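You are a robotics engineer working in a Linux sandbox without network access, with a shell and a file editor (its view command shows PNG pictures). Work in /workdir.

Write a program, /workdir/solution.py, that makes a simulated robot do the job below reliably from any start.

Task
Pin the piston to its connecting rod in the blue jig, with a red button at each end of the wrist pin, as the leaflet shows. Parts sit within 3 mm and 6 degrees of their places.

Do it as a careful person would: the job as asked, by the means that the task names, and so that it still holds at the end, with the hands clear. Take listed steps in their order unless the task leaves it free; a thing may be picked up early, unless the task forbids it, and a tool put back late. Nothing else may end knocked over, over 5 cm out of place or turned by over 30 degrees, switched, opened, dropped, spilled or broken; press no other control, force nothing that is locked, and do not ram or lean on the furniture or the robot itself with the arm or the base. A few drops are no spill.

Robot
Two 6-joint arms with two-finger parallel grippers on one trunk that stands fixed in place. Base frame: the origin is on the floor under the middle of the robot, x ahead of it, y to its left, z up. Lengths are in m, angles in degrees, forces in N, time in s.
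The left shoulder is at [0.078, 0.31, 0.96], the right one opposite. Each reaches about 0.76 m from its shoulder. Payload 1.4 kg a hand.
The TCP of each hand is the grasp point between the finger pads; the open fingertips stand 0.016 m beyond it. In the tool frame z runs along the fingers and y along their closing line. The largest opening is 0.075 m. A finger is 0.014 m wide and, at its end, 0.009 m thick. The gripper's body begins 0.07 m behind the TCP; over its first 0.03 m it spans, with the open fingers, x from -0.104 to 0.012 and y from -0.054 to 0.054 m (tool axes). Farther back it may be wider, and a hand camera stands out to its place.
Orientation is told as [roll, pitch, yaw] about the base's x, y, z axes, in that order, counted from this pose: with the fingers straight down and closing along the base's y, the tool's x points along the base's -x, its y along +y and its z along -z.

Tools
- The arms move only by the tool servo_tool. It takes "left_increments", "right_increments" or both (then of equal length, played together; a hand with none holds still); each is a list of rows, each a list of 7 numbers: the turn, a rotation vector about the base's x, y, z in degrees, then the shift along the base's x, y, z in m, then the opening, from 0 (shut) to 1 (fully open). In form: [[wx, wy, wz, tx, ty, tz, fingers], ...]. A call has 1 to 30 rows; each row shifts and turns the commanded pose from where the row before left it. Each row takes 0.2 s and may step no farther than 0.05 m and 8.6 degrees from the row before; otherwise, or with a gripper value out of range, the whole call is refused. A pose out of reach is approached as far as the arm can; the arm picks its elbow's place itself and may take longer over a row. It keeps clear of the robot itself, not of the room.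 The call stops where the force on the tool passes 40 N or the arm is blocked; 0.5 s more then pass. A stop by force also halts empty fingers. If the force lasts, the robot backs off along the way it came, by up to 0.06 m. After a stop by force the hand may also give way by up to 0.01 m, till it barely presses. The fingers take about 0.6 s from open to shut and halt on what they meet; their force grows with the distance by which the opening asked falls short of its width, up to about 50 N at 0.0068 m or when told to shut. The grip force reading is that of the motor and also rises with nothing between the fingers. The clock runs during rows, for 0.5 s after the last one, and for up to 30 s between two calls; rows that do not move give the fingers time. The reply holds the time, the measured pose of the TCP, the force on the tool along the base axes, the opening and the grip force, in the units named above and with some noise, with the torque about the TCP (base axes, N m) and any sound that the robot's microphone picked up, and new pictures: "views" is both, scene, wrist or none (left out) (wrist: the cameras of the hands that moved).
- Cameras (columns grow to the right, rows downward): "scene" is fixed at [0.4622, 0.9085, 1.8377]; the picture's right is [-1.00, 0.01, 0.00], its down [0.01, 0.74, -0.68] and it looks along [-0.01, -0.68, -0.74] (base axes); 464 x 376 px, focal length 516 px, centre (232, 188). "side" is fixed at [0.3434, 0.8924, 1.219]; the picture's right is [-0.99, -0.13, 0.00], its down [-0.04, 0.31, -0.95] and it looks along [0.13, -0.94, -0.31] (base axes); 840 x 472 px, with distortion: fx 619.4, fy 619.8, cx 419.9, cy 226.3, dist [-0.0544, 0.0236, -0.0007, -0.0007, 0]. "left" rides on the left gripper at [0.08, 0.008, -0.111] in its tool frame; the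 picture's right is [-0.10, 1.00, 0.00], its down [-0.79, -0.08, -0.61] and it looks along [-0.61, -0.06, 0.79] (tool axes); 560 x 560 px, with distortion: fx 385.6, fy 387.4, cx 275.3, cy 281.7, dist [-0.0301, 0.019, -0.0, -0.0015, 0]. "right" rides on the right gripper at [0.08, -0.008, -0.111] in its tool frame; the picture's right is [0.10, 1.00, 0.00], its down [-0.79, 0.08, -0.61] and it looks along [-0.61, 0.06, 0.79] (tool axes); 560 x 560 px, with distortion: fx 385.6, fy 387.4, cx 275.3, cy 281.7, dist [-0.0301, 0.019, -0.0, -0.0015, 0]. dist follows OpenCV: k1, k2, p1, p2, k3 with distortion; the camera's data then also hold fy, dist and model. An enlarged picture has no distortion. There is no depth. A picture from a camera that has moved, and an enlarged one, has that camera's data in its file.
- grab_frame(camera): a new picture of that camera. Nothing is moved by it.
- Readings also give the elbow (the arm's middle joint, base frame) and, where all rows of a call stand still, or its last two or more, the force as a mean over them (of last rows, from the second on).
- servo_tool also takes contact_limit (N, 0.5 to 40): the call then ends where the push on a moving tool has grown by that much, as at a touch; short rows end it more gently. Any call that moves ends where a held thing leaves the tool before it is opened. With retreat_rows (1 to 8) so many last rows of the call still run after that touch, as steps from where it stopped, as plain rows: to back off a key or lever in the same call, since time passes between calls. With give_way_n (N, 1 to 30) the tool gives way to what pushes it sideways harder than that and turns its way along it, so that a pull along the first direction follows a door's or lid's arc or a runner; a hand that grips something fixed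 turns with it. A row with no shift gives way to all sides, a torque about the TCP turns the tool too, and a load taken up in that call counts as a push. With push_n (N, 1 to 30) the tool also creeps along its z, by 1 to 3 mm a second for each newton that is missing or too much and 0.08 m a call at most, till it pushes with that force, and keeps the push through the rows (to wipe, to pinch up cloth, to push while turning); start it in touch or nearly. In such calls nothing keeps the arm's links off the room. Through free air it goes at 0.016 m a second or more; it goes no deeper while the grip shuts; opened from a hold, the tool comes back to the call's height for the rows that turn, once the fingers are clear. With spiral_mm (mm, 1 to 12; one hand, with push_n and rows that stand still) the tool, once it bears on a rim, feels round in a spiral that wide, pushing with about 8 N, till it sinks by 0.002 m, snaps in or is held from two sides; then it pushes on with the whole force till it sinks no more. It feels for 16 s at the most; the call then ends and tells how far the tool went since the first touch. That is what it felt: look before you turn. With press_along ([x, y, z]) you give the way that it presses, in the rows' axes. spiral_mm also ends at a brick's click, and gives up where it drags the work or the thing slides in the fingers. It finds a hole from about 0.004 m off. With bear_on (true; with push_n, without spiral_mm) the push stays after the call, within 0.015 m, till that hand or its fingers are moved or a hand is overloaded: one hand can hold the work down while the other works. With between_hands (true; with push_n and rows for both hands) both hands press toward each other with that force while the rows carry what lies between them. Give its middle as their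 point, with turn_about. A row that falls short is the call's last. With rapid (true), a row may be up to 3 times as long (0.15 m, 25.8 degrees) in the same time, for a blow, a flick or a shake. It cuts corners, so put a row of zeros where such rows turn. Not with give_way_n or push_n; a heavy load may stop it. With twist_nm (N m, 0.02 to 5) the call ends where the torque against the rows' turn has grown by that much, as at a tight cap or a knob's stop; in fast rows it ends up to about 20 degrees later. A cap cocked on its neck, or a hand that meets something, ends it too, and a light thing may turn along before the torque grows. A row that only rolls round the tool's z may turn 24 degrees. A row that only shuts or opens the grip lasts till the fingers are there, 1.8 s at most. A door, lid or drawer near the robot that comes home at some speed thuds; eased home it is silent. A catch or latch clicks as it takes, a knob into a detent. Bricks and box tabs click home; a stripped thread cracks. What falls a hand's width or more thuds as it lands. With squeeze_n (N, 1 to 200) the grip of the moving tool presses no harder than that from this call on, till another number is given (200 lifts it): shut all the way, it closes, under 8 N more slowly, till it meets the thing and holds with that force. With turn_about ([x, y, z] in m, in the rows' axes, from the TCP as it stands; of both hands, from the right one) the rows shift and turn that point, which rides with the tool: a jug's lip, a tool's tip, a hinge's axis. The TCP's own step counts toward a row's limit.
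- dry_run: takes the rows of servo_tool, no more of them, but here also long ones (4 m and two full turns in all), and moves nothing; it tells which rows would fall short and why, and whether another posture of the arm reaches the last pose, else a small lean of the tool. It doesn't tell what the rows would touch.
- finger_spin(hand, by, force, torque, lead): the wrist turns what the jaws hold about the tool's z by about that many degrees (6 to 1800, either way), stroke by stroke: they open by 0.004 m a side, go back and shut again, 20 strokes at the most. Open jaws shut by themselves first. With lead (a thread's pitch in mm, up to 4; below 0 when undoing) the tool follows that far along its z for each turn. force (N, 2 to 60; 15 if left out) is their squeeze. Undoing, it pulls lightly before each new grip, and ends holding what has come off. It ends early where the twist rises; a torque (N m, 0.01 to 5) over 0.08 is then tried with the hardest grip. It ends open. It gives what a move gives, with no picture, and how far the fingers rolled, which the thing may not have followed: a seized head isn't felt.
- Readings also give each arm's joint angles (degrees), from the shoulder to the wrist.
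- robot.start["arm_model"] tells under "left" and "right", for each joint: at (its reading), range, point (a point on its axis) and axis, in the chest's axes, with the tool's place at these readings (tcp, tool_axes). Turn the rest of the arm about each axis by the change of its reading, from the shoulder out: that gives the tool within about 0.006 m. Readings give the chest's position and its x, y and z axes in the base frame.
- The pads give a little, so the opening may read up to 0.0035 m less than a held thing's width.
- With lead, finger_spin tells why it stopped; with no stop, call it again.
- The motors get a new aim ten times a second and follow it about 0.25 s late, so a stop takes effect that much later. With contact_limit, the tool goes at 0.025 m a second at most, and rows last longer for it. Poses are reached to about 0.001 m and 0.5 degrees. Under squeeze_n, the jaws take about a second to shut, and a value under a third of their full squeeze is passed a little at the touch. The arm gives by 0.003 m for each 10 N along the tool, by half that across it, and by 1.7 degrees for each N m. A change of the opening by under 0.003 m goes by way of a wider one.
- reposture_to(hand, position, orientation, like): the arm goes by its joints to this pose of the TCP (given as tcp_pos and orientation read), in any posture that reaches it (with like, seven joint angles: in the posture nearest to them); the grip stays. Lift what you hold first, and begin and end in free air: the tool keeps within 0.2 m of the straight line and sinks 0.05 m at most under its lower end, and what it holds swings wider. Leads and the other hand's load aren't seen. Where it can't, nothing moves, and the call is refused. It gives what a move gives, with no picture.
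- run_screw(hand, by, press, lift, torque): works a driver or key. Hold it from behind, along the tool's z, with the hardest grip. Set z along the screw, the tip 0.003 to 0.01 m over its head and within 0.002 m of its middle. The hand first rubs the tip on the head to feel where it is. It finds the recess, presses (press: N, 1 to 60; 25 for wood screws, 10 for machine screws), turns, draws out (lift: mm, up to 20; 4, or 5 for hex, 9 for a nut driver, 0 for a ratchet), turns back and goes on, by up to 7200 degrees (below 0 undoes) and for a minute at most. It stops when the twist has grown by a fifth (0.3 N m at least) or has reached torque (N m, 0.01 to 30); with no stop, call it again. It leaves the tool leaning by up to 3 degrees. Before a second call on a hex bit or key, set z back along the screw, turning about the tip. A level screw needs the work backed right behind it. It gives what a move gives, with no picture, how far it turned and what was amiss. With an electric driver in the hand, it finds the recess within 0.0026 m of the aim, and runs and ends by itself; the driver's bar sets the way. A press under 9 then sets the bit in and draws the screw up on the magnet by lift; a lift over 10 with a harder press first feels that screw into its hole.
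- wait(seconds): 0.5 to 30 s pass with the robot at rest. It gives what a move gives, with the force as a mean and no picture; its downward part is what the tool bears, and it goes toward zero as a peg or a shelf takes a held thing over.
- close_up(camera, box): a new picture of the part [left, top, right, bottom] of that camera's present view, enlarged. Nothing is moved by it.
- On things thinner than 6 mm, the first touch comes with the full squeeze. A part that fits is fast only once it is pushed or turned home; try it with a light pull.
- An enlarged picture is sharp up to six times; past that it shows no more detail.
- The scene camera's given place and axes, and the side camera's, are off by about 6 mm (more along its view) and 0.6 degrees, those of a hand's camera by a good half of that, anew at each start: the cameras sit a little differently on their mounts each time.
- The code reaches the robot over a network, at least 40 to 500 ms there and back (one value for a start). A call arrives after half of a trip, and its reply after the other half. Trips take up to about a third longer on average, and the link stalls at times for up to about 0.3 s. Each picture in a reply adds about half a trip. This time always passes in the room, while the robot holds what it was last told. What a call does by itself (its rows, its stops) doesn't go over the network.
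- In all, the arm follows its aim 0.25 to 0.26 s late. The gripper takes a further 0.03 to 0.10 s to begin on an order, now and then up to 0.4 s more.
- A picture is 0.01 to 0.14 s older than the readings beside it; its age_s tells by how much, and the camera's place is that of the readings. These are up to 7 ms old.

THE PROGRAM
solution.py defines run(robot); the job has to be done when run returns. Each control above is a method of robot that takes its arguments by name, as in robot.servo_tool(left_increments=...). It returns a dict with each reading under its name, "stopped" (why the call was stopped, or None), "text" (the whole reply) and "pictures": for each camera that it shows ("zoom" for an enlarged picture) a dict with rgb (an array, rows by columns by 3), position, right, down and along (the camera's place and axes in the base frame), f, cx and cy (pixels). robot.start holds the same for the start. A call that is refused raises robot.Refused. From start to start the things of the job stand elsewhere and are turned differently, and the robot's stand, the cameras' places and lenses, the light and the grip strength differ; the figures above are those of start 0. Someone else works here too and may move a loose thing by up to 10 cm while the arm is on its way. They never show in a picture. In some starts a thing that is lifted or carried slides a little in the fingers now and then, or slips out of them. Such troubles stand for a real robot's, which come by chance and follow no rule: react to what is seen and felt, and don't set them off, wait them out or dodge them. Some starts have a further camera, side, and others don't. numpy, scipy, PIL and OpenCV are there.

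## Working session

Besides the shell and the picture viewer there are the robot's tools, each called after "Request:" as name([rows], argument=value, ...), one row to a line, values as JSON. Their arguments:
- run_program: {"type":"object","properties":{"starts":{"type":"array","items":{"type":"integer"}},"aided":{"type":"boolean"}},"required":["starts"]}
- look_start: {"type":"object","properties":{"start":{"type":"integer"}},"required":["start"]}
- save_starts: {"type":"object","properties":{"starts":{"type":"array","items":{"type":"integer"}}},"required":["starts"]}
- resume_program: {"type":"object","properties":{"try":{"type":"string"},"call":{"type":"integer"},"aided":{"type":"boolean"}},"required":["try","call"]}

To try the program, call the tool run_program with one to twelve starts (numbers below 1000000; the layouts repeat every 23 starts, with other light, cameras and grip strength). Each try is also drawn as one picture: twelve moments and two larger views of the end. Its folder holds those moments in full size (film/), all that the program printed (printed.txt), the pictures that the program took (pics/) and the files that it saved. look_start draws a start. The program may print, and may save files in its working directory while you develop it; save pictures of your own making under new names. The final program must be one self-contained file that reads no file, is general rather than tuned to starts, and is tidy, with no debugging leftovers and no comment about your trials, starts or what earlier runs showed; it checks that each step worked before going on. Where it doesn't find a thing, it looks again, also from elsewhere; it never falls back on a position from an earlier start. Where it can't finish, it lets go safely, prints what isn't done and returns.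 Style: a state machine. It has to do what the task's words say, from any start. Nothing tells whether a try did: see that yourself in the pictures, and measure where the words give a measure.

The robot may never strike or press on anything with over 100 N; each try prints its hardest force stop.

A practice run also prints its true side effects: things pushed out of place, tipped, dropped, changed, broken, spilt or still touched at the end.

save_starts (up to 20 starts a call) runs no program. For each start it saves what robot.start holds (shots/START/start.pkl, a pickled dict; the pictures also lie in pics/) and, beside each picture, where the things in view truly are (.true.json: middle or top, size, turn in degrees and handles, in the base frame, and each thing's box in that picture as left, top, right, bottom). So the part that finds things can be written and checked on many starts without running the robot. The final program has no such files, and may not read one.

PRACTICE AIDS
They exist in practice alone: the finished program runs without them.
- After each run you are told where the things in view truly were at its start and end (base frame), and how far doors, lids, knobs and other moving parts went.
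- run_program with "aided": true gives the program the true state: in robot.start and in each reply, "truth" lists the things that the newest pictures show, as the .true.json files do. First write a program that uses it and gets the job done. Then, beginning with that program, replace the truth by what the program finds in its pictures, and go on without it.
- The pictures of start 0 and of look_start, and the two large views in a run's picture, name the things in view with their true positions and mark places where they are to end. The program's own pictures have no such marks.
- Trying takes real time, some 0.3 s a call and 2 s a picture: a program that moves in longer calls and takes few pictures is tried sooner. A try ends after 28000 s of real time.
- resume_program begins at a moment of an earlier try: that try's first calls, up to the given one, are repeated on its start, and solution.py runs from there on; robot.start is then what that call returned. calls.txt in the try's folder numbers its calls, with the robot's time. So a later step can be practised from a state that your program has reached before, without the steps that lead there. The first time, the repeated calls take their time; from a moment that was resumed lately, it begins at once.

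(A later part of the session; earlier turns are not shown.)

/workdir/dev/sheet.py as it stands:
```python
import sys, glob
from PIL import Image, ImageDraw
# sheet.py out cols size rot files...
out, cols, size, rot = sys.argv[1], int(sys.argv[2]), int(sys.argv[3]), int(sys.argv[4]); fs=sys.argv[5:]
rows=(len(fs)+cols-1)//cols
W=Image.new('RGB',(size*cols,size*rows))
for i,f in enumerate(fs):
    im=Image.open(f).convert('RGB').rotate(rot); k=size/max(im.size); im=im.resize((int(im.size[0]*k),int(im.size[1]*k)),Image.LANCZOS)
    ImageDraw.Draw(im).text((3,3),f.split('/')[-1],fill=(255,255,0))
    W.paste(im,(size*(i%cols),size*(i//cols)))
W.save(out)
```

```bash
cd /workdir && cat dev/wrap.py; cat src/30_fit.py
```

```text
# ================================================================ development only
import pickle, json, os, time, traceback, io
cv2.setNumThreads(1)
np.set_printoptions(precision=1, suppress=True, linewidth=200)
U6=np.array([1e3,1e3,1e3,57.3,57.3,57.3])
OPT=json.load(open('/workdir/dev/opt.json'))
T0=time.time()
LOG=open('log.txt','w',buffering=1)
def log(*a): print(*a,file=LOG)
class Proxy:
    all_truth=[]
    def __init__(s,robot): s.r,s.start,s.n,s.Refused,s.truth,s.t=robot,robot.start,0,robot.Refused,[],0
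    def __getattr__(s,name):
        f=getattr(s.r,name)
        def call(**kw):
            s.n+=1; rep=f(**kw); s.t=rep.get('t',s.t); s.last=rep
            if rep.get('pictures') and 'truth' in rep: s.truth=s.truth[-12:]+[(s.n,t) for t in rep['truth']]; s.all_truth.append((s.n,rep['truth']))
            if rep.get('stopped') or 'sound' in rep and rep['sound']: log('   !!',s.n,rep.get('stopped'),rep.get('sound'))
            if name in ('servo_tool','wait'):
                odd=[l for l in rep['text'].split('\n') if l and not l.startswith(('t:','left_','right_','chest','left joints allow','stops so far','right joints allow','truth'))]
                if odd: log('   TEXT',s.n,' | '.join(odd)[:400])
            return rep
        return call
KINDS={k.name:k for k in (JIG,CRADLE,STRIP,PISTON,ROD,PIN,BUTTON)}
class Pk(pickle.Pickler):
    def persistent_id(s,o):
        if isinstance(o,Proxy): return ('robot',)
        if isinstance(o,Kind): return ('kind',o.name)
        if isinstance(o,Step): return ('step',STEPS.index(o))
        if isinstance(o,Shape):
            for k in KINDS.values():
                if k.shape is o: return ('shape',k.name)
        if isinstance(o,type) and globals().get(o.__name__) is o and o.__module__==Job.__module__: return ('class',o.__name__)
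        if isinstance(o,functools._lru_cache_wrapper): return ('fwd',)
class Un(pickle.Unpickler):
    def persistent_load(s,p):
        return {'robot':lambda:s.robot,'kind':lambda n:KINDS[n],'shape':lambda n:KINDS[n].shape,'class':lambda n:globals()[n],'fwd':lambda:None,'step':lambda i:STEPS[i]}[p[0]](*p[1:])
def thaw(path,robot):
    u=Un(open(path,'rb')); u.robot=robot; job,state,n=u.load()
    robot.start=pickle.load(open(os.path.dirname(path)+'/start.pkl','rb')); robot.n=n
    for a in job.world.arms: a.joints.forward=functools.lru_cache(maxsize=32)(a.chain.forward)
    fresh=Job(robot)
    for k,v in fresh.__dict__.items(): job.__dict__.setdefault(k,v)
    for t in job.world.things: t.__dict__.setdefault('missing',False)
    if job.world.ground: job.world.ground.__dict__.setdefault('wall',REGION[0, 1] + CELL * ((job.world.ground.bare.sum(0) > 5).argmax() - 0.5))
    for k,v in fresh.world.__dict__.items(): job.world.__dict__.setdefault(k,v)
    for a,b in zip(job.world.arms,fresh.world.arms):
        for k,v in b.__dict__.items(): a.__dict__.setdefault(k,v)
    return job,state
def overlay(view,things,extra=()):
    im=view.rgb.copy()
    for b in (*things,*extra):
        o=Outline(view,b,things,500)
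        for u in np.rint(o.pixels).astype(int): im[u[1],u[0]]=(0,255,0) if b in things else (255,255,0)
    return im
def true_err(W,b):
    R=W.robot; c=apply(b.T,[{PISTON:-0.0085,ROD:0.0835}.get(b.kind,0),0,0]); ts=[np.array(x['centre']) for n,x in R.truth if n>=R.n-1 and x['name'].endswith(b.kind.name)]
    return min((c-x for x in ts),key=np.linalg.norm)*1e3 if ts else None
def wrapm(cls,name):
    def deco(f):
        old=getattr(cls,name); g=lambda s,*a,**k: f(old,s,*a,**k); g.__name__=name; setattr(cls,name,g)
    return deco
def save_views(W,views,tag=''):
    for i,v in enumerate(views): cv2.imwrite(f'v{W.robot.n:03d}_{i}{tag}.jpg',overlay(v,W.things,[a.hand for a in W.arms if a.camera is v.camera])[::-1,::-1,::-1],[1,88])
def keep_look(W,views,tag='lk'):
    raw=[v.rgb for v in views]; mem=[v.memory for v in views]
    for v in views: v.rgb,v.memory,v.unexplained=cv2.imencode('.png',v.rgb)[1],{},None
    with open(f'{tag}_{W.robot.n:03d}.pkl','wb') as f: Pk(f).dump(((JOB,views),None,W.robot.n))
    for v,r,m in zip(views,raw,mem): v.rgb,v.memory,v.unexplained=r,m,np.ones(r.shape[:2],np.float32)
@wrapm(World,'look')
def _(old,W,*views):
    keep_look(W,views); t=time.time(); lost=old(W,*views); save_views(W,views)
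    log(f'  look #{W.robot.n} {time.time()-t:.1f}s',' '.join(f'{b.kind.name[:3]}{b.quality:.2f}/{b.shown:.1f}' for b in W.things if getattr(b,'shown',0)>0.05),'LOST '+str([b.kind.name for b in lost]) if lost else '',
        *(['err',true_err(W,JOB.part)] if W.robot.truth and JOB.part else []))
    return lost
@wrapm(World,'take_stock')
def _(old,W,views):
    keep_look(W,views,'sv'); t=time.time()
    try: old(W,views)
    finally: save_views(W,views,'s')
    log(f'  stock {time.time()-t:.0f}s',*[f'{b.kind.name} {b.p*1e3} up{angle(b.T[:3,2],Z):.0f};' for b in W.things])
@wrapm(Job,'offset')
def _(old,J,step,part):
    r=old(J,step,part); log(f'    offset depth {r[0]*1e3:.1f} (mouth {step.mouth*1e3:.0f}) aside {r[1]*1e3} tilt {r[2]:.1f}'); return r
def tell(T):
    z=T[:3,2]; return '(%.2f %.2f lean %.0f to %.0f%s)'%(T[0,3],T[1,3],angle(z,-Z),heading(z),'' if T[2,0]<0 else ' back')
@wrapm(Planner,'route')
def _(old,P,*a,**k):
    t=time.time(); legs=old(P,*a,**k); log(f'  route {time.time()-t:.1f}s',' | '.join(f'{a.side[0]} w{g.width:.0f} {tell(A@g.T)}->{tell(B@g.T)}' for a,g,A,B in legs)); return legs
@wrapm(Planner,'way')
def _(old,P,arm,q):
    t=time.time(); r=old(P,arm,q); log(f'  way {arm.side[0]} {time.time()-t:.1f}s to {tell(arm.pose_at(q))} n{len(r[0])} lack {r[1]*1e3:.0f}'); return r
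@wrapm(Arm,'follow')
def _(old,A,st,*a,**k):
    T=A.pose_at(st[-1]); g0=gap(A.hand.T,T)*U6
    try: old(A,st,*a,**k)
    finally:
        g=gap(A.hand.T,T)*U6; f=k.get('force')
        log(f'  move #{A.robot.n} {A.side[0]} want {g0[:3]} left {g[:3]} {np.linalg.norm(g[3:]):.1f}d bias {np.degrees(A.bias)} F {A.force}',*(['push',np.array(f,float)] if f is not None else []),f'w{A.width:.1f}')
        DATA.write(json.dumps([A.side,A.q.tolist(),A.aim.tolist(),f is not None,A.held.kind.name if A.bearing else None,A.held.value.tolist() if A.bearing else None,A.force.tolist(),A.robot.last[A.side+'_torque']])+'\n')
DATA=open('moves.txt','w',buffering=1)
@wrapm(Job,'attempt')
def _(old,J,state):
    R=J.world.robot; log(f'== {state.__name__} #{R.n} t={R.t:.0f} cpu={time.process_time():.0f} step {len(J.fitted)}')
    with open(f'cp_{R.n}.pkl','wb') as f: Pk(f).dump((J,state.__name__,R.n))
    if [state.__name__,len(J.fitted)]==OPT.get('stop') or J.setbacks>=OPT.get('setbacks',99) or time.time()-T0>OPT.get('minutes',999)*60: return None
    return old(J,state)
_print=print
def print(*a,**k):
    if 'file' not in k: _print('  >>',*a,file=LOG)
    _print(*a,**k)
def run(robot):
    global JOB
    R=Proxy(robot)
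    try:
        if OPT.get('resume'): JOB,state=thaw(OPT['resume'],R)
        else: JOB,state=Job(R),'survey'
        pickle.dump(R.start,open('start.pkl','wb'))
        if OPT.get('script'): exec(open(OPT['script']).read(),globals())
        else: JOB.run(getattr(JOB,OPT.get('state') or state))
    except Exception: log(traceback.format_exc()); _print(traceback.format_exc()[-600:])
    json.dump(R.all_truth,open('truth.json','w')); log('end',R.n,R.t,time.process_time())


# ---------------------------------------------------------------- pictures

class Node:
    """A pose told in its parent's frame, and the shape that rides on it."""

    def __init__(self, value, shape=None, parent=None):
        self.value, self.shape, self.parent, self.owner = value, shape, parent, self

    @property
    def local(self):
        return self.owner.value

    def under(self, parent):
        """A node with another parent that goes on sharing this one's value."""
        twin = copy.copy(self)
        twin.parent = parent
        return twin

    @property
    def T(self):
        return self.local if self.parent is None else self.parent.T @ self.local

    @property
    def p(self):
        return self.T[:3, 3]

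    def chain(self):
        return [self] + ([] if self.parent is None else self.parent.chain())

    def step(self, change):
        self.value = moved(self.value, change)

    def towards(self, value):
        return gap(self.value, value)

    def slopes(self, points, directions):
        """How far points that ride on this node go along the directions for each part of a step."""
        axes = np.eye(3) if self.parent is None else self.parent.T[:3, :3]
        return np.hstack([directions @ axes, np.cross(points - self.p, directions) @ axes])

    def frozen(self):
        return Node(self.T, self.shape)

    def distance(self, points):
        return self.shape.distance(apply(inv(self.T), points))

    def hides(self, points, eye, skin=None):
        back = inv(self.T)
        return self.shape.hides(apply(back, points), apply(back, eye), self.shape.skin if skin is None else skin)


def ramp(x, zero, one):
    return np.clip((x - zero) / (one - zero), 0, 1)


def remembered(method):
    def recall(self, key):
        if (method, key) not in self.memory:
            self.memory[method, key] = method(self, key).astype(np.float16)
        return self.memory[method, key]
    return recall


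class View:
    """An undistorted picture, the node of the camera that took it, and the arms that stood in its way."""

    def __init__(self, picture, camera, screens=(), tint=None, zone=(np.zeros(3), np.inf)):
        self.camera, self.screens, self.rgb = camera, list(screens), np.ascontiguousarray(picture['rgb'])
        self.zone = zone  # the ball within which edges are matched
        if tint is not None:
            self.tint = tint
        self.f, self.centre = picture['f'], np.array([picture['cx'], picture['cy']]) - 0.5
        if 'dist' in picture:
            K = np.array([[self.f, 0, self.centre[0]], [0, picture['fy'], self.centre[1]], [0, 0, 1]])
            square = K.copy()
            square[1, 1] = self.f
            self.rgb = cv2.undistort(self.rgb, K, np.array(picture['dist'], float), None, square)
        self.size = np.array(self.rgb.shape[1::-1])
        self.memory, self.unexplained = {}, np.ones(self.rgb.shape[:2], np.float32)

    def without(self, bodies):
        """The same view with the edges of known bodies muted."""
        twin = copy.copy(self)
        twin.memory, twin.unexplained = {}, self.unexplained.copy()
        for body in bodies:
            outline = Outline(self, body, bodies, 1000)
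            for pixel in np.rint(outline.pixels).astype(int).tolist():
                cv2.circle(twin.unexplained, pixel, round(4 * outline.grain), 0, -1)
        return twin

    def project(self, points):
        q = apply(inv(self.camera.T), points)
        return self.centre + self.f * q[..., :2] / np.maximum(q[..., 2:], 1e-3)

    def slopes(self, points, directions):
        """How the points' pixels move along directions of the picture as the points move."""
        C = self.camera.T
        q = apply(inv(C), points)
        depth = np.maximum(q[:, 2:], 1e-3)
        return np.c_[directions, -(directions * q[:, :2] / depth).sum(1)] * self.f / depth @ C[:3, :3].T

    def inside(self, pixels, margin=3):
        return ((pixels >= margin) & (pixels <= self.size - 1 - margin)).all(-1)

    def sees(self, points, screens=()):
        seen = self.inside(self.project(points))
        for screen in (*self.screens, *screens):
            if seen.any():
                seen[seen] = ~screen.hides(points[seen], self.camera.p)
        return seen

    def smooth(self, scale, rows=slice(None), columns=slice(None)):
        return cv2.GaussianBlur(self.rgb[rows, columns].astype(np.float32), (0, 0), 0.6 * scale)

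    def sample(self, image, pixels):
        cells = np.clip(np.rint(pixels), 0, self.size - 1).astype(int)
        return image[cells[..., 1], cells[..., 0]].astype(np.float32)

    def tint(self):
        """The camera's colour cast, read from the grey gripper at the foot of a hand's picture."""
        w, h = self.size
        patch = np.log(self.smooth(2)[-h // 7:, w // 3:2 * w // 3] + 8)
        return np.median(-np.diff(patch).reshape(-1, 2), axis=0)

    @remembered
    def colour(self, name):
        """For each pixel, how well it has the named colour."""
        light = np.log(self.smooth(2) + 8)
        a, b = np.moveaxis(-np.diff(light) - self.tint, 2, 0)
        if name == 'red':
            return ramp(a - np.maximum(b, 0), 0.15, 0.35)
        if name == 'blue':
            return ramp(a + b, -0.15, -0.3)
        if name == 'grey':
            return ramp(a + b, 0.29, 0.21) * ramp(a + b, -0.3, -0.15) * ramp(abs(a), 0.22, 0.13)
        if name == 'wood':
            return ramp(np.hypot(a - 0.125, b - 0.2), 0.11, 0.07)
        bright = ramp(light[..., 1] - np.median(light[..., 1]), -0.8, -0.5)
        return bright * ramp(a + b, -0.25, -0.1) * ramp(a, 0.3, 0.22) * ramp(b, 0.5, 0.38)

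    @remembered
    def edges(self, level):
        """For each of eight directions, how near each cell of level x level pixels is to an edge across it."""
        small = cv2.resize(self.smooth(max(level, 1.5)), None, fx=1 / level, fy=1 / level, interpolation=cv2.INTER_AREA)
        gx, gy = (colour_step(cv2.Sobel(small, -1, *d) / 4, 2 * small) for d in ((1, 0), (0, 1)))
        xx, xy, yy = (gx * gx).sum(2), (gx * gy).sum(2), (gy * gy).sum(2)
        power, facing = xx + yy, np.arctan2(2 * xy, xx - yy)
        strength = power / (power + (0.05 * level ** 0.5) ** 2) * cv2.resize(self.unexplained, power.shape[::-1], interpolation=cv2.INTER_AREA)
        maps = []
        for k in range(8):
            m = (strength * np.maximum(np.cos(facing - k * np.pi / 4), 0) ** 1.5).astype(np.float32)
            maps.append(cv2.GaussianBlur(m, (0, 0), 0.7) - 0.8 * cv2.GaussianBlur(m, (0, 0), 5))
        return np.array(maps) / 0.5

    def evidence(self, level, pixels, normals):
        maps = self.edges(level)
        k = np.rint(np.arctan2(normals[..., 1], normals[..., 0]) * 8 / np.pi).astype(np.int32) % 8
        u, v = (np.clip((pixels[..., i] + 0.5) / level, 0, maps.shape[2 - i] - 1).astype(np.int32) for i in (0, 1))
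        return maps.ravel()[(k * maps.shape[1] + v) * maps.shape[2] + u].astype(np.float32)


def colour_step(difference, total):
    """A change of colour relative to the brightness, with a change of hue counting more than one of shade."""
    step = difference / (total + 50) * 2
    grey = step.mean(-1, keepdims=True)
    return np.concatenate([grey, 1.15 * (step - grey)], -1)


class Outline:
    """Evenly spaced points on those edges of a body that a view can see."""

    def __init__(self, view, body, screens=(), most=300):
        self.view, self.body = view, body
        S, T, eye = body.shape, body.T, view.camera.p
        chosen = S.facing(apply(inv(T), eye))
        ends = view.project(apply(T, np.stack([S.a[chosen], S.b[chosen]])))
        length = np.minimum(np.linalg.norm(ends[1] - ends[0], axis=1), 1500) + 1e-9
        total = np.cumsum(length)
        spacing = max(3, total[-1] / (6 * most))
        marks = np.arange(spacing / 2, total[-1], spacing)
        k = np.searchsorted(total, marks)
        edge, part = chosen[k], 1 - (total[k] - marks) / length[k]
        local = S.a[edge] + part[:, None] * (S.b - S.a)[edge]
        world = apply(T, local)
        keep = np.flatnonzero(view.inside(view.project(world)) & (np.linalg.norm(world - view.zone[0], axis=1) < view.zone[1]))
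        share = len(keep) / max(len(world), 1)
        keep = keep[::1 + len(keep) // (2 * most)]
        keep = keep[~body.hides(world[keep], eye, 0.15 * MM)]
        exposed = len(keep)
        for screen in (*view.screens, *screens):
            if screen is not body:
                keep = keep[~screen.hides(world[keep], eye)]
        self.share = share * len(keep) / max(exposed, 1)
        self.edge, self.part, self.local = edge[keep], part[keep], local[keep]
        self.pixels = view.project(world[keep])
        self.normal = unit((ends[1] - ends[0])[k[keep]])[:, ::-1] * [1, -1]
        self.grain = max(1.0, 0.4 * MM * view.f / np.linalg.norm(apply(T, S.middle) - eye))

    def __len__(self):
        return len(self.local)

    @property
    def points(self):
        return apply(self.body.T, self.local)

    def search(self, reach):
        """Find the picture's strongest edges within reach (pixels) across each point."""
        scale = 1 if reach <= 6 else 2 if reach <= 18 else 4
        n = int(np.ceil(reach / scale)) + 2
        offsets = np.arange(-n, n + 1) * float(scale)
        line = self.pixels[:, None] + offsets[:, None] * self.normal[:, None]
        along = scale * self.normal[:, None, ::-1] * [1, -1]
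        low, high = np.maximum(self.pixels.min(0) - reach - 6 * scale, 0).astype(int), (self.pixels.max(0) + reach + 7 * scale).astype(int)
        patch = self.view.smooth(scale, slice(low[1], high[1]), slice(low[0], high[0]))
        colour = sum(cv2.remap(patch, (line - low + k * along).astype(np.float32), None, cv2.INTER_LINEAR,
                               borderMode=cv2.BORDER_REPLICATE) for k in (-1.5, 0, 1.5)) / 3
        g = np.linalg.norm(colour_step(colour[:, 2:] - colour[:, :-2], colour[:, 2:] + colour[:, :-2]), axis=2)
        left, mid, right = g[:, :-2], g[:, 1:-1], g[:, 2:]
        peak = np.where((mid > left) & (mid >= right) & (mid > 0.025), mid, 0)
        best = np.argsort(-peak, 1)[:, :5]
        shift = 0.5 * (left - right) / np.minimum(left - 2 * mid + right, -1e-9)
        strength = np.take_along_axis(peak, best, 1)
        self.found = np.take_along_axis(offsets[2:-2] + scale * np.clip(shift, -0.5, 0.5), best, 1)
        self.strength = strength ** 2 / (strength ** 2 + 0.07 ** 2) * np.sqrt(strength / (strength[:, :1] + 1e-9))

    def misfit(self, width):
        """Each point's distance from the edge found for it, and its weight."""
        miss = self.found - ((self.view.project(self.points) - self.pixels) * self.normal).sum(1)[:, None]
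        odds = self.strength * np.exp(-0.5 * (miss / width) ** 2)
        total = odds.sum(1)
        return (odds * miss).sum(1) / (total + 1e-9), total / (total + 0.15)

    def agreement(self):
        """The share of the points that lie on an edge of the picture."""
        return float(self.misfit(0.9 * self.grain)[1].mean())


def agreement(outlines, doubt=0.0):
    shares = np.array([o.share for o in outlines])
    return float(shares @ [o.agreement() for o in outlines] / (shares.sum() + doubt)) if outlines else 0.0


# ---------------------------------------------------------------- what is known

class Belief:
    """A set of nodes with their joint covariance, corrected by laying shapes on the edges of pictures."""

    def __init__(self):
        self.nodes, self.P = [], np.zeros((0, 0))
        self.random = np.random.default_rng(0)

    def rows(self, node):
        i = self.nodes.index(node)
        return slice(6 * i, 6 * i + 6)

    def reset(self, node, cov):
        if node not in self.nodes:
            self.nodes.append(node)
            self.P = np.pad(self.P, (0, 6))
        self.loosen(node, cov, keep=0)

    def loosen(self, node, cov, keep=1.0):
        rows = self.rows(node)
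        self.P[rows] *= keep
        self.P[:, rows] *= keep
        self.P[rows, rows] += cov

    def drop(self, node):
        if node in self.nodes:
            self.P = np.delete(np.delete(self.P, self.rows(node), 0), self.rows(node), 1)
            self.nodes.remove(node)

    def save(self):
        return [node.value for node in self.nodes], self.P.copy()

    def extended(self, saved):
        """A saved state together with the nodes that have been added since."""
        values, P = self.save()
        P[:len(saved[1]), :len(saved[1])] = saved[1]
        return saved[0] + values[len(saved[0]):], P

    def restore(self, saved):
        self.P = saved[1].copy()
        for node, value in zip(self.nodes, saved[0]):
            node.value = value

    def slopes(self, body, observer, points, directions):
        """How far points of a body go along the directions, as seen from the observer, with each unknown."""
        J = np.zeros((len(points), len(self.P)))
        for sign, start in ((1, body), (-1, observer)):
            for node in start.chain():
                if node.owner in self.nodes:
                    J[:, self.rows(node.owner)] += sign * node.slopes(points, directions)
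        return J

    def pixel_slopes(self, outline, directions):
        points = outline.points
        return self.slopes(outline.body, outline.view.camera, points, outline.view.slopes(points, directions))

    def shift(self, change):
        for node, step in zip(self.nodes, change.reshape(-1, 6)):
            node.step(step)

    def seed(self, outlines):
        """Try many states within the uncertainty and go to the one whose outlines meet most edges."""
        root = np.linalg.cholesky(self.P)
        thin = [slice(None, None, 1 + len(o) // 90) for o in outlines]
        moves = [np.stack([self.pixel_slopes(o, np.tile(d, (len(o), 1)))[t] @ root for d in np.eye(2)], 1)
                 for o, t in zip(outlines, thin)]
        stacked = np.concatenate(moves).reshape(-1, len(root))
        _, sizes, modes = np.linalg.svd(stacked, full_matrices=False)
        sizes, modes = sizes[:8] / np.sqrt(len(stacked) / 2), modes[:8]
        if sizes[0] < 1.5 * min(o.grain for o in outlines):
            return
        guesses, width = np.zeros((1, len(modes))), np.full(len(modes), 1.2)
        for count in (4000, 2000, 1000):
            level = int(np.clip(np.ceil((width * sizes).max() / 5), 2, 6))
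            trials = guesses[self.random.integers(len(guesses), size=count)] + self.random.normal(0, width, (count, len(modes)))
            score = -0.003 * (trials ** 2).sum(1)
            for o, t, move in zip(outlines, thin, moves):
                pixels = o.pixels[t] + np.einsum('kn,pcn->kpc', trials, move @ modes.T, optimize=True)
                score += o.view.evidence(level, pixels, o.normal[t]).mean(1) / len(outlines)
            guesses, width = trials[np.argsort(-score)[:12]], np.minimum(0.5 * width, 0.8 * level / sizes)
        self.shift(root @ modes.T @ guesses[0])

    def align(self, body, observer, T):
        """Go to the likeliest state in which the observer has the body at T."""
        corners = np.repeat(0.1 * np.eye(3), 3, 0)
        for _ in range(4):
            J = self.slopes(body, observer, apply(body.T, corners), np.tile(np.eye(3), (3, 1)))
            miss = (apply(observer.T @ T, corners[::3]) - apply(body.T, corners[::3])).ravel()
            self.shift(self.P @ J.T @ np.linalg.solve(J @ self.P @ J.T + (0.5 * MM) ** 2 * np.eye(9), miss))

    def fit(self, views, bodies, screens=(), reaches=(9, 5, 3), prior=None):
        """Correct the state till the bodies' edges lie on those of the views; returns their outlines.

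        With prior, a saved state, the present one is only the place to start from."""
        def outlines(most):
            return [o for o in (Outline(view, body, screens, most) for view in views for body in bodies) if len(o) >= 8]

        means, P = prior or self.save()
        H = info = np.linalg.inv(P)
        seen = [] if prior else outlines(150)
        if seen:
            self.seed(seen)
        for reach in reaches:
            seen = outlines(300 if reach == reaches[-1] else 150)
            for o in seen:
                o.search(reach * o.grain)
            slopes = [self.pixel_slopes(o, o.normal) for o in seen]
            for width in np.maximum(reach * np.array([0.45, 0.35, 0.27, 0.2]), 0.8):
                H, g = info.copy(), info @ np.concatenate([n.towards(m) for n, m in zip(self.nodes, means)])
                for o, J in zip(seen, slopes):
                    miss, weight = o.misfit(width * o.grain)
                    weight = weight / (o.grain ** 2 * (0.3 + 0.5 * width ** 2) * max(1, len(o) / 60))
                    H += J.T @ (J * weight[:, None])
                    g += J.T @ (weight * miss)
                self.shift(np.linalg.solve(H, g))
        self.P = np.linalg.inv(H)
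        self.P = (self.P + self.P.T) / 2
        return seen
```

```bash
cd /workdir && cat src/10_geom.py | sed -n 1,110p; cat src/35_find.py
```

```text
import copy
import functools
import itertools

import cv2
import numpy as np
from scipy import ndimage
from scipy.spatial.distance import cdist
from scipy.spatial.transform import Rotation

MM = 1e-3
X, Y, Z = np.eye(3)


class Setback(Exception):
    """A step did not go as meant."""


# ---------------------------------------------------------------- poses

def unit(v):
    return v / np.maximum(np.linalg.norm(v, axis=-1, keepdims=True), 1e-12)


def turn(axis, degrees):
    return cv2.Rodrigues(unit(np.asarray(axis, float)) * np.radians(degrees))[0]


def rotvec(R):
    return Rotation.from_matrix(R).as_rotvec()


def square_up(R):
    u, _, vt = np.linalg.svd(R)
    return u @ vt


def pose(p=(0, 0, 0), R=None):
    T = np.eye(4)
    T[:3, 3] = p
    if R is not None:
        T[:3, :3] = R
    return T


def inv(T):
    return pose(-T[:3, :3].T @ T[:3, 3], T[:3, :3].T)


def apply(T, points):
    return np.asarray(points) @ T[:3, :3].T + T[:3, 3]


def moved(T, step):
    """T shifted by step[:3] and turned by step[3:] about its own origin."""
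    step = np.r_[step, np.zeros(6 - len(step))]
    return pose(T[:3, 3] + step[:3], cv2.Rodrigues(step[3:])[0] @ T[:3, :3])


def gap(A, B):
    """The step that takes pose A to pose B."""
    return np.r_[B[:3, 3] - A[:3, 3], rotvec(B[:3, :3] @ A[:3, :3].T)]


def swing(a, b):
    """The smallest rotation that takes direction a to direction b."""
    axis = np.cross(a, b)
    if np.linalg.norm(axis) < 1e-9:
        return np.eye(3) if a @ b > 0 else turn(np.cross(a, [0.6, 0.48, 0.64]), 180)
    return turn(axis, np.degrees(np.arctan2(np.linalg.norm(axis), a @ b)))


def angle(a, b):
    return np.degrees(np.arccos(np.clip(unit(a) @ unit(b), -1, 1)))


def heading(v):
    return np.degrees(np.arctan2(v[1], v[0]))


def wrap(degrees, period=360):
    return (degrees + period / 2) % period - period / 2


def spread(shift_mm, turn_degrees):
    """A covariance of a pose from its standard deviations."""
    return np.diag(np.r_[np.ones(3) * shift_mm * MM, np.radians(np.ones(3) * turn_degrees)] ** 2)


def hinged(cov, lever):
    """The same covariance for an origin that lies at lever from the centre of the turns."""
    J = np.eye(6)
    J[:3, 3:] = np.cross(np.eye(3), lever).T
    return J @ cov @ J.T


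# ---------------------------------------------------------------- shapes

def circle(r, n=48, centre=(0, 0), span=None):
    a = np.arange(n) * 2 * np.pi / n if span is None else np.radians(np.linspace(*span, n))
    return np.c_[centre[0] + r * np.cos(a), centre[1] + r * np.sin(a)]


def rectangle(x0, x1, y0, y1, r=0.0):
    if r == 0:
        return np.array([[x1, y1], [x0, y1], [x0, y0], [x1, y0]], float)
    corners = rectangle(x0 + r, x1 - r, y0 + r, y1 - r)
    return np.vstack([circle(r, 4, c, (90 * i, 90 * i + 90)) for i, c in enumerate(corners)])




# ---------------------------------------------------------------- finding things

class Kind:
    """A sort of thing: how it looks, how it can rest on a level surface, and the turns that leave it unchanged."""

    def __init__(self, name, shape, colour, probes, rests, pitch, twins=(np.eye(3),), levels=(), weight=0.0, balance=0.0):
        self.name, self.shape, self.colour, self.pitch = name, shape, colour, pitch * MM
        self.levels, self.weight, self.balance = levels, weight, balance * MM * X
        self.probes = np.array(probes, float) * MM
        self.rests = np.array([turn(Z, yaw) @ R for R, yaws in rests for yaw in yaws])
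        self.heights = np.array([self.height(R) for R in self.rests])
        self.twins = np.array([pose(R=R) for R in twins])
        self.alike = np.einsum('aij,bik,tkj->abt', self.rests, self.rests, np.array(twins), optimize=True).max(2) > 2.8
        self.template = functools.cache(self.template)

    def height(self, R):
        return -(self.shape.corners @ R[2]).min()

    def template(self, key, count=56):
        """Points on the edges that show from the direction key, and the edges' directions."""
        S, sight = self.shape, unit(np.array(key, float))
        camera = Node(pose(S.middle + 0.4 * sight, swing(Z, -sight)))
        blank = {'rgb': np.empty((1200, 1200, 0)), 'f': 800, 'cx': 600, 'cy': 600}
        outline = Outline(View(blank, camera), Node(pose(), S), most=3 * count)
        chosen, room = [], np.full(len(outline), np.inf)
        for _ in range(count):
            chosen.append(np.argmax(np.minimum(room, 999) * np.where(S.drawn[outline.edge], 0.7, 1)))
            room = np.minimum(room, np.linalg.norm(outline.pixels - outline.pixels[chosen[-1]], axis=1))
        return outline.local[chosen], unit(S.b - S.a)[outline.edge[chosen]]


def match_tile(view, kind, cells):
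    """How well each way of resting on each of some neighbouring cells fits the view's edges and colours."""
    middle, lift = cells.mean(0), kind.heights[:, None, None] * Z
    sight = unit(view.camera.p - middle - lift[:, 0] - kind.rests @ kind.shape.middle)
    keys = np.rint(5 * np.einsum('kij,ki->kj', kind.rests, sight)).astype(int)
    points, tangents = np.array([kind.template(tuple(key)) for key in keys]).swapaxes(0, 1) @ kind.rests.swapaxes(1, 2)
    pixels = view.project(middle + lift + points)
    normals = (view.project(middle + lift + points + MM * tangents) - pixels)[..., ::-1] * [1, -1]
    probes = view.project(middle + lift + kind.probes @ kind.rests.swapaxes(1, 2))
    anchor = middle + kind.heights.mean() * Z
    centre, places = view.project(anchor), view.project(cells - middle + anchor)
    depth = (cells - middle + anchor - view.camera.p) @ view.camera.T[:3, 2]
    level = int(np.clip(np.rint(0.65 * kind.pitch * view.f / depth.mean()), 2, 8))

    def carried(template):
        scale = (depth.mean() / depth).astype(np.float32)[:, None, None, None]
        return places.astype(np.float32)[:, None, None] + scale * (template - centre).astype(np.float32)

    return view.evidence(level, carried(pixels), normals).mean(2) + 0.4 * view.sample(view.colour(kind.colour), carried(probes)).mean(2)


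def halo(view, kind, centres):
    """How much of its own colour would surround a thing at each of these places."""
    around = ring(circle(1.3 * kind.shape.radius, 12), 0) @ view.camera.T[:3, :3].T
    return view.sample(view.colour(kind.colour), view.project(centres[:, None] + around)).mean(1)


def candidates(views, kind, cells, screens):
    """Resting poses on the cells (points on the surfaces that things may lie on), the likeliest first."""
    core, views = cells + kind.heights.mean() * Z, [view.without(screens) for view in views]
    seen = np.array([view.sees(core, screens) for view in views])
    tones = np.array([view.sample(view.colour(kind.colour), view.project(core)) for view in views])
    likely = (seen * tones).sum(0) > 0.3 * np.maximum(seen.sum(0), 1)
    if kind.colour == 'red':
        halos = np.array([halo(view, kind, core[likely]) for view in views])
        likely[likely] = (seen[:, likely] * halos).sum(0) < 0.25 * seen[:, likely].sum(0)
    cells, seen = cells[likely], seen[:, likely]
    tiles = np.unique(np.floor(cells[:, :2] / 0.06), axis=0, return_inverse=True)[1].ravel()
    score = np.zeros((len(cells), len(kind.rests)))
    for tile in range(tiles.max(initial=-1) + 1):
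        inside = np.flatnonzero(tiles == tile)
        weight = np.full(len(inside), 0.6)
        for i in np.argsort(-seen[:, inside].mean(1) + 0.5 * np.array([np.linalg.norm(v.camera.p - cells[inside[0]]) for v in views]))[:4]:
            shown = seen[i, inside]
            if shown.any():
                score[inside[shown]] += match_tile(views[i], kind, cells[inside[shown]])
                weight += shown
        score[inside] /= weight[:, None]
    while score.max(initial=0) > 0:
        i, rest = np.unravel_index(score.argmax(), score.shape)
        yield pose(cells[i] + kind.heights[rest] * Z, kind.rests[rest])
        apart = np.linalg.norm(cells - cells[i], axis=1)
        score[np.ix_(apart < 1.9 * kind.pitch, kind.alike[rest])] = 0
        score[apart < 0.04] -= 0.01


def hue(views, body, kind, screens):
    """The share of the body's probe points that show its colour."""
    points = apply(body.T, kind.probes)
    values = np.concatenate([view.sample(view.colour(kind.colour), view.project(points[view.sees(points, screens)])) for view in views])
    return float(values.mean()) if len(values) else 0.0


def find(views, kind, cells, screens=(), doubt=spread([4, 4, 3], 6), count=16):
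    """The quality and the pose of the best match for a thing of this kind. The cameras are taken as right."""
    best = 0.0, None
    for tried, T in enumerate(itertools.islice(candidates(views, kind, cells, screens), count)):
        if best[0] > 0.72 - 0.01 * tried:
            break
        body, belief = Node(T, kind.shape), Belief()
        belief.reset(body, doubt)
        near = sorted(views, key=lambda v: np.linalg.norm(v.camera.p - body.p) - v.sees(apply(T, kind.probes), screens).mean())[:4]
        outlines = belief.fit(near, [body], screens)
        quality = agreement(outlines, 0.2) * min(1, 0.5 + hue(near, body, kind, screens))
        best = max(best, (quality, body.T), key=lambda match: match[0])
    return best


def lattice(low, high, pitch, z):
    axes = [np.arange(a, b + pitch / 2, pitch) for a, b in zip(low, high)]
    return np.stack(np.meshgrid(*axes, [z], indexing='ij'), -1).reshape(-1, 3)


def yaws(period, step):
    return np.arange(0, period, step)


FLAT, FLIP = np.eye(3), turn(X, 180)
ROUND = [turn(Z, spin) @ R for R in (FLAT, FLIP) for spin in yaws(360, 15)]
JIG = Kind('jig', jig_shape(), 'blue', [(x, y, 12) for x in (10, 45, 80) for y in (-45, 45)] + [(x, y, 50) for x in (130, 205) for y in (-30, 30)],
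           [(FLAT, yaws(360, 5))], 10, levels=(12.2, 51.4))
CRADLE = Kind('cradle', cradle_shape(), 'grey', [(x, y, 8) for x in (-36, 20) for y in (-48, 0, 48)], [(FLAT, yaws(360, 6))], 6, levels=(9,))
STRIP = Kind('strip', strip_shape(), 'grey', [(x, y, 8) for x in (-52, -20, 20, 52) for y in (-11, 11)], [(FLAT, yaws(180, 5))], 5, levels=(7.6,))
PISTON = Kind('piston', piston_shape(), 'grey', [(x, *yz) for x in (-30, 5) for yz in circle(35, 4)],
              [(turn(X, roll), yaws(360, 12)) for roll in yaws(180, 18)] + [(turn(Y, tilt), yaws(180, 12)) for tilt in (-90, 90)],
              8, [FLAT, FLIP], weight=4.8, balance=-16)
ROD = Kind('rod', rod_shape(), 'grey', [(x, 0, 7) for x in (22, 45, 70, 95, 110)] + [(145, y, 12) for y in (-36, 36)],
           [(FLAT, yaws(360, 4))], 6, [FLAT, FLIP], weight=5.6, balance=105)
PIN = Kind('pin', plug_shape(11.7, 31.5, 1.5, 7.5), 'mirror', [(0, 0, z) for z in (-24, -12, 0, 12, 24)], [(FLAT, [0]), (turn(Y, 90), yaws(180, 10))], 4, ROUND, weight=1.2)
BUTTON = Kind('button', plug_shape(11.6, 9, 1.2, 2.5), 'red', [(*xy, 0) for xy in circle(7, 4)],
              [(FLAT, [0]), (turn(Y, 90), yaws(180, 15)), (turn(Y, 27), yaws(360, 30))], 3, ROUND, weight=0.15)
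```

```bash
cd /workdir && grep -E "^==|>>|!!|TEXT|LOST|route" runs/034_start119/log.txt | cut -c1-220 | head -90; cat dev/ed.py; cat dev/lg.sh
```

```text
== survey #0 t=0 cpu=2 step 0
== choose #38 t=140 cpu=93 step 0
== fetch #38 t=140 cpu=93 step 0
  route 3.5s l w23 (0.48 0.10 lean 39 to -2)->(0.60 0.07 lean 35 to -15)
== carry #48 t=209 cpu=98 step 0
  route 1.8s l w22 (0.49 0.10 lean 37 to -1)->(0.60 0.07 lean 36 to -30)
== present #49 t=209 cpu=100 step 0
== enter #61 t=252 cpu=106 step 0
== lower #73 t=274 cpu=110 step 0
== check #79 t=292 cpu=111 step 0
== choose #81 t=292 cpu=113 step 1
== fetch #81 t=292 cpu=113 step 1
  route 2.0s l w57 (0.46 0.27 lean 29 to 96)->(0.60 0.08 lean 30 to -0)
== carry #93 t=347 cpu=118 step 1
  route 1.9s l w56 (0.45 0.28 lean 30 to 99)->(0.60 0.08 lean 30 to -0)
== present #94 t=347 cpu=121 step 1
  look #106 4.0s jig0.79/0.3 pis0.38/0.8 but0.63/1.6 LOST ['piston'] err [-11.1  -3.2  11.7]
  >> Setback: the piston is not where it was expected.
== recover #106 t=403 cpu=130 step 1
== carry #108 t=416 cpu=130 step 1
  look #109 1.1s jig0.38/0.1 pis0.49/1.0 but0.32/0.6 LOST ['button'] err [-4.1 -3.  11.5]
  route 1.9s l w56 (0.60 0.08 lean 31 to -1)->(0.59 0.08 lean 28 to -3)
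== present #109 t=416 cpu=133 step 1
  look #116 4.0s jig0.68/0.3 pis0.37/0.8 but0.54/1.7 LOST ['piston'] err [-0.7 -0.7  9.3]
  >> Setback: the piston is not where it was expected.
== recover #116 t=432 cpu=140 step 1
== carry #118 t=445 cpu=140 step 1
  look #119 1.1s jig0.34/0.2 pis0.53/1.0 but0.20/0.8 LOST ['button'] err [ 1.  -3.  10.5]
  route 1.7s l w56 (0.59 0.08 lean 29 to -4)->(0.59 0.08 lean 29 to -4)
== present #119 t=445 cpu=143 step 1
== enter #134 t=495 cpu=149 step 1
  >> Setback: the piston did not find its way in.
== recover #194 t=614 cpu=175 step 1
== put_back #196 t=623 cpu=175 step 1
== survey #203 t=658 cpu=176 step 1
== choose #240 t=806 cpu=210 step 1
== fetch #240 t=806 cpu=210 step 1
  route 1.1s l w57 (0.45 0.27 lean 39 to 95)->(0.59 0.08 lean 40 to 1)
== carry #250 t=874 cpu=213 step 1
  route 1.1s l w57 (0.45 0.28 lean 39 to 97)->(0.59 0.08 lean 40 to 1)
== present #251 t=874 cpu=215 step 1
== enter #266 t=932 cpu=221 step 1
== lower #284 t=965 cpu=228 step 1
== check #290 t=984 cpu=230 step 1
== choose #292 t=984 cpu=231 step 2
== fetch #292 t=984 cpu=231 step 2
  route 0.6s r w50 (0.35 -0.11 lean 30 to -64)->(0.55 -0.07 lean 30 to 1)
== carry #302 t=1024 cpu=234 step 2
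  route 0.7s r w51 (0.35 -0.11 lean 30 to -65)->(0.55 -0.08 lean 30 to 1)
== present #303 t=1024 cpu=235 step 2
== slide #319 t=1096 cpu=244 step 2
== centre #334 t=1127 cpu=252 step 2
== check #346 t=1157 cpu=257 step 2
== choose #348 t=1157 cpu=259 step 3
== fetch #348 t=1157 cpu=259 step 3
  route 0.9s l w23 (0.38 0.11 lean 35 to -101)->(0.59 0.08 lean 36 to -28)
   !! 359 stopped in row 16 (left hand): the held thing left the tool; the commanded pose is now the measured one None
   TEXT 359 stopped in row 16 (left hand): the held thing left the tool; the commanded pose is now the measured one
  >> Setback: the left arm was stopped: stopped in row 16 (left hand): the held thing left the tool; the commanded pose is now the measured one.
== recover #359 t=1195 cpu=262 step 3
== survey #360 t=1197 cpu=262 step 3
== choose #398 t=1343 cpu=294 step 3
== fetch #398 t=1343 cpu=294 step 3
  route 1.4s l w23 (0.39 0.11 lean 45 to -105)->(0.59 0.08 lean 45 to -45)
== carry #411 t=1418 cpu=298 step 3
  route 0.9s l w22 (0.39 0.10 lean 39 to -105)->(0.59 0.08 lean 46 to -59)
== present #412 t=1418 cpu=300 step 3
== enter #429 t=1474 cpu=307 step 3
== lower #435 t=1486 cpu=309 step 3
== check #445 t=1515 cpu=312 step 3
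== push #447 t=1515 cpu=315 step 3
== check #459 t=1554 cpu=318 step 3
== push #461 t=1554 cpu=321 step 3
== check #473 t=1593 cpu=323 step 3
== push #475 t=1593 cpu=326 step 3
== check #487 t=1633 cpu=329 step 3
def sub(p,*pairs):
    p='/workdir/'+p; s=open(p).read()
    for a,b in zip(pairs[::2],pairs[1::2]):
        assert a in s,(p,a)
        s=s.replace(a,b)
    open(p,'w').write(s)
#!/bin/bash
# lg.sh RUN from to : compact log between call numbers
awk -v a=${2:-0} -v b=${3:-9999} '{ if (match($0,/#[0-9]+/)) n=substr($0,RSTART+1,RLENGTH-1)+0; if (n>=a && n<=b) print }' /workdir/runs/$1*/log.txt | sed -E 's/ bias \[[^]]*\]//; s/\[ +/[/g; s/ +/ /g; s/\. / /g; s/\.\]/]/g; s/-0 /0 /g' | cut -c1-${W:-170}
```

```bash
cd /workdir && for s in 124 132 137; do grep -A8 -E "^== check.*step [34]" runs/034_start$s/log.txt | grep -E "==|look|offset" | cut -c1-160 | sed -E 's/ err \[.*//' | head -24; echo; done
```

```text
== check #221 t=824 cpu=202 step 3
  look #223 1.0s rod0.84/0.3 pis0.81/1.3 pin0.76/1.1 
    offset depth 41.5 (mouth 82) aside [-0.   0.2  0. ] tilt 0.3
== push #223 t=824 cpu=205 step 3
    offset depth 41.5 (mouth 82) aside [-0.   0.2  0. ] tilt 0.3
    offset depth 41.5 (mouth 82) aside [-0.1  0.3  0. ] tilt 0.3
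    offset depth 41.5 (mouth 82) aside [-0.1  0.3  0. ] tilt 0.3
== check #236 t=871 cpu=208 step 3
  look #238 0.8s rod0.77/0.3 pis0.79/1.6 
    offset depth 0.3 (mouth 82) aside [-0.2  0.1  0. ] tilt 0.0
== choose #238 t=871 cpu=211 step 4
== fetch #238 t=871 cpu=211 step 4
== check #278 t=1034 cpu=231 step 4
  look #280 0.9s rod0.83/0.4 pis0.82/1.3 
    offset depth 0.1 (mouth 19) aside [-0.  -0.1  0. ] tilt 0.0
== push #280 t=1034 cpu=233 step 4
    offset depth 0.1 (mouth 19) aside [-0.  -0.1  0. ] tilt 0.0
    offset depth 0.1 (mouth 19) aside [-0.  -0.1  0. ] tilt 0.0
    offset depth 0.2 (mouth 19) aside [-0.1 -0.1  0. ] tilt 0.0
== check #292 t=1077 cpu=235 step 4
  look #294 1.1s rod0.82/0.4 pis0.82/1.4 
    offset depth 0.2 (mouth 19) aside [-0.1 -0.3  0. ] tilt 0.1
== choose #294 t=1077 cpu=238 step 5
== finish #294 t=1077 cpu=238 step 5

== check #216 t=681 cpu=178 step 3
  look #218 0.6s rod0.82/0.3 pis0.80/1.7 
    offset depth 0.2 (mouth 82) aside [-0.  -0.2  0. ] tilt 0.0
== choose #218 t=681 cpu=180 step 4
== fetch #218 t=681 cpu=180 step 4
== check #255 t=804 cpu=198 step 4
  look #257 0.8s rod0.83/0.3 pis0.80/1.6 
    offset depth 0.2 (mouth 19) aside [-0.1 -0.   0. ] tilt 0.0
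== push #257 t=804 cpu=201 step 4
    offset depth 0.2 (mouth 19) aside [-0.1 -0.   0. ] tilt 0.0
    offset depth 0.3 (mouth 19) aside [-0.1 -0.1  0. ] tilt 0.0
    offset depth 0.3 (mouth 19) aside [-0.2 -0.1  0. ] tilt 0.1
== check #269 t=840 cpu=203 step 4
  look #271 1.2s rod0.80/0.3 pis0.78/1.6 
    offset depth 0.5 (mouth 19) aside [-0.2 -0.3  0. ] tilt 0.1
== choose #271 t=840 cpu=206 step 5
== finish #271 t=840 cpu=206 step 5

== check #235 t=907 cpu=203 step 3
  look #237 0.7s jig0.63/0.1 rod0.82/0.3 pis0.79/1.8 
    offset depth 0.2 (mouth 82) aside [ 0.2 -0.1  0. ] tilt 0.1
== choose #237 t=907 cpu=206 step 4
== fetch #237 t=907 cpu=206 step 4
  look #241 0.9s jig0.79/0.3 str0.70/0.7 rod0.68/0.3 pis0.55/0.2 cra0.74/0.1 but0.77/1.0 
== check #276 t=1053 cpu=227 step 4
  look #278 0.9s rod0.82/0.3 pis0.81/1.7 but0.86/0.2 
    offset depth 0.8 (mouth 19) aside [0.6 1.  0. ] tilt 1.2
== push #278 t=1053 cpu=229 step 4
    offset depth 0.8 (mouth 19) aside [0.6 1.  0. ] tilt 1.2
    offset depth 0.8 (mouth 19) aside [0.8 1.4 0. ] tilt 2.7
    offset depth 0.9 (mouth 19) aside [0.8 1.4 0. ] tilt 2.8
== check #291 t=1100 cpu=231 step 4
  look #293 1.2s rod0.82/0.3 pis0.81/1.7 
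    offset depth 0.1 (mouth 19) aside [-0.2 -0.   0. ] tilt 0.0
== choose #293 t=1100 cpu=234 step 5
== finish #293 t=1100 cpu=234 step 5
```

```bash
cd /workdir && python3 dev/sheet.py pics/a.png 4 420 0 runs/034_start124/v223_?.jpg runs/034_start124/v238_?.jpg runs/034_start132/v218_?.jpg runs/034_start137/v237_?.jpg runs/034_start124/v294_?.jpg runs/034_start132/v271_?.jpg
```

```text
(no output)
```

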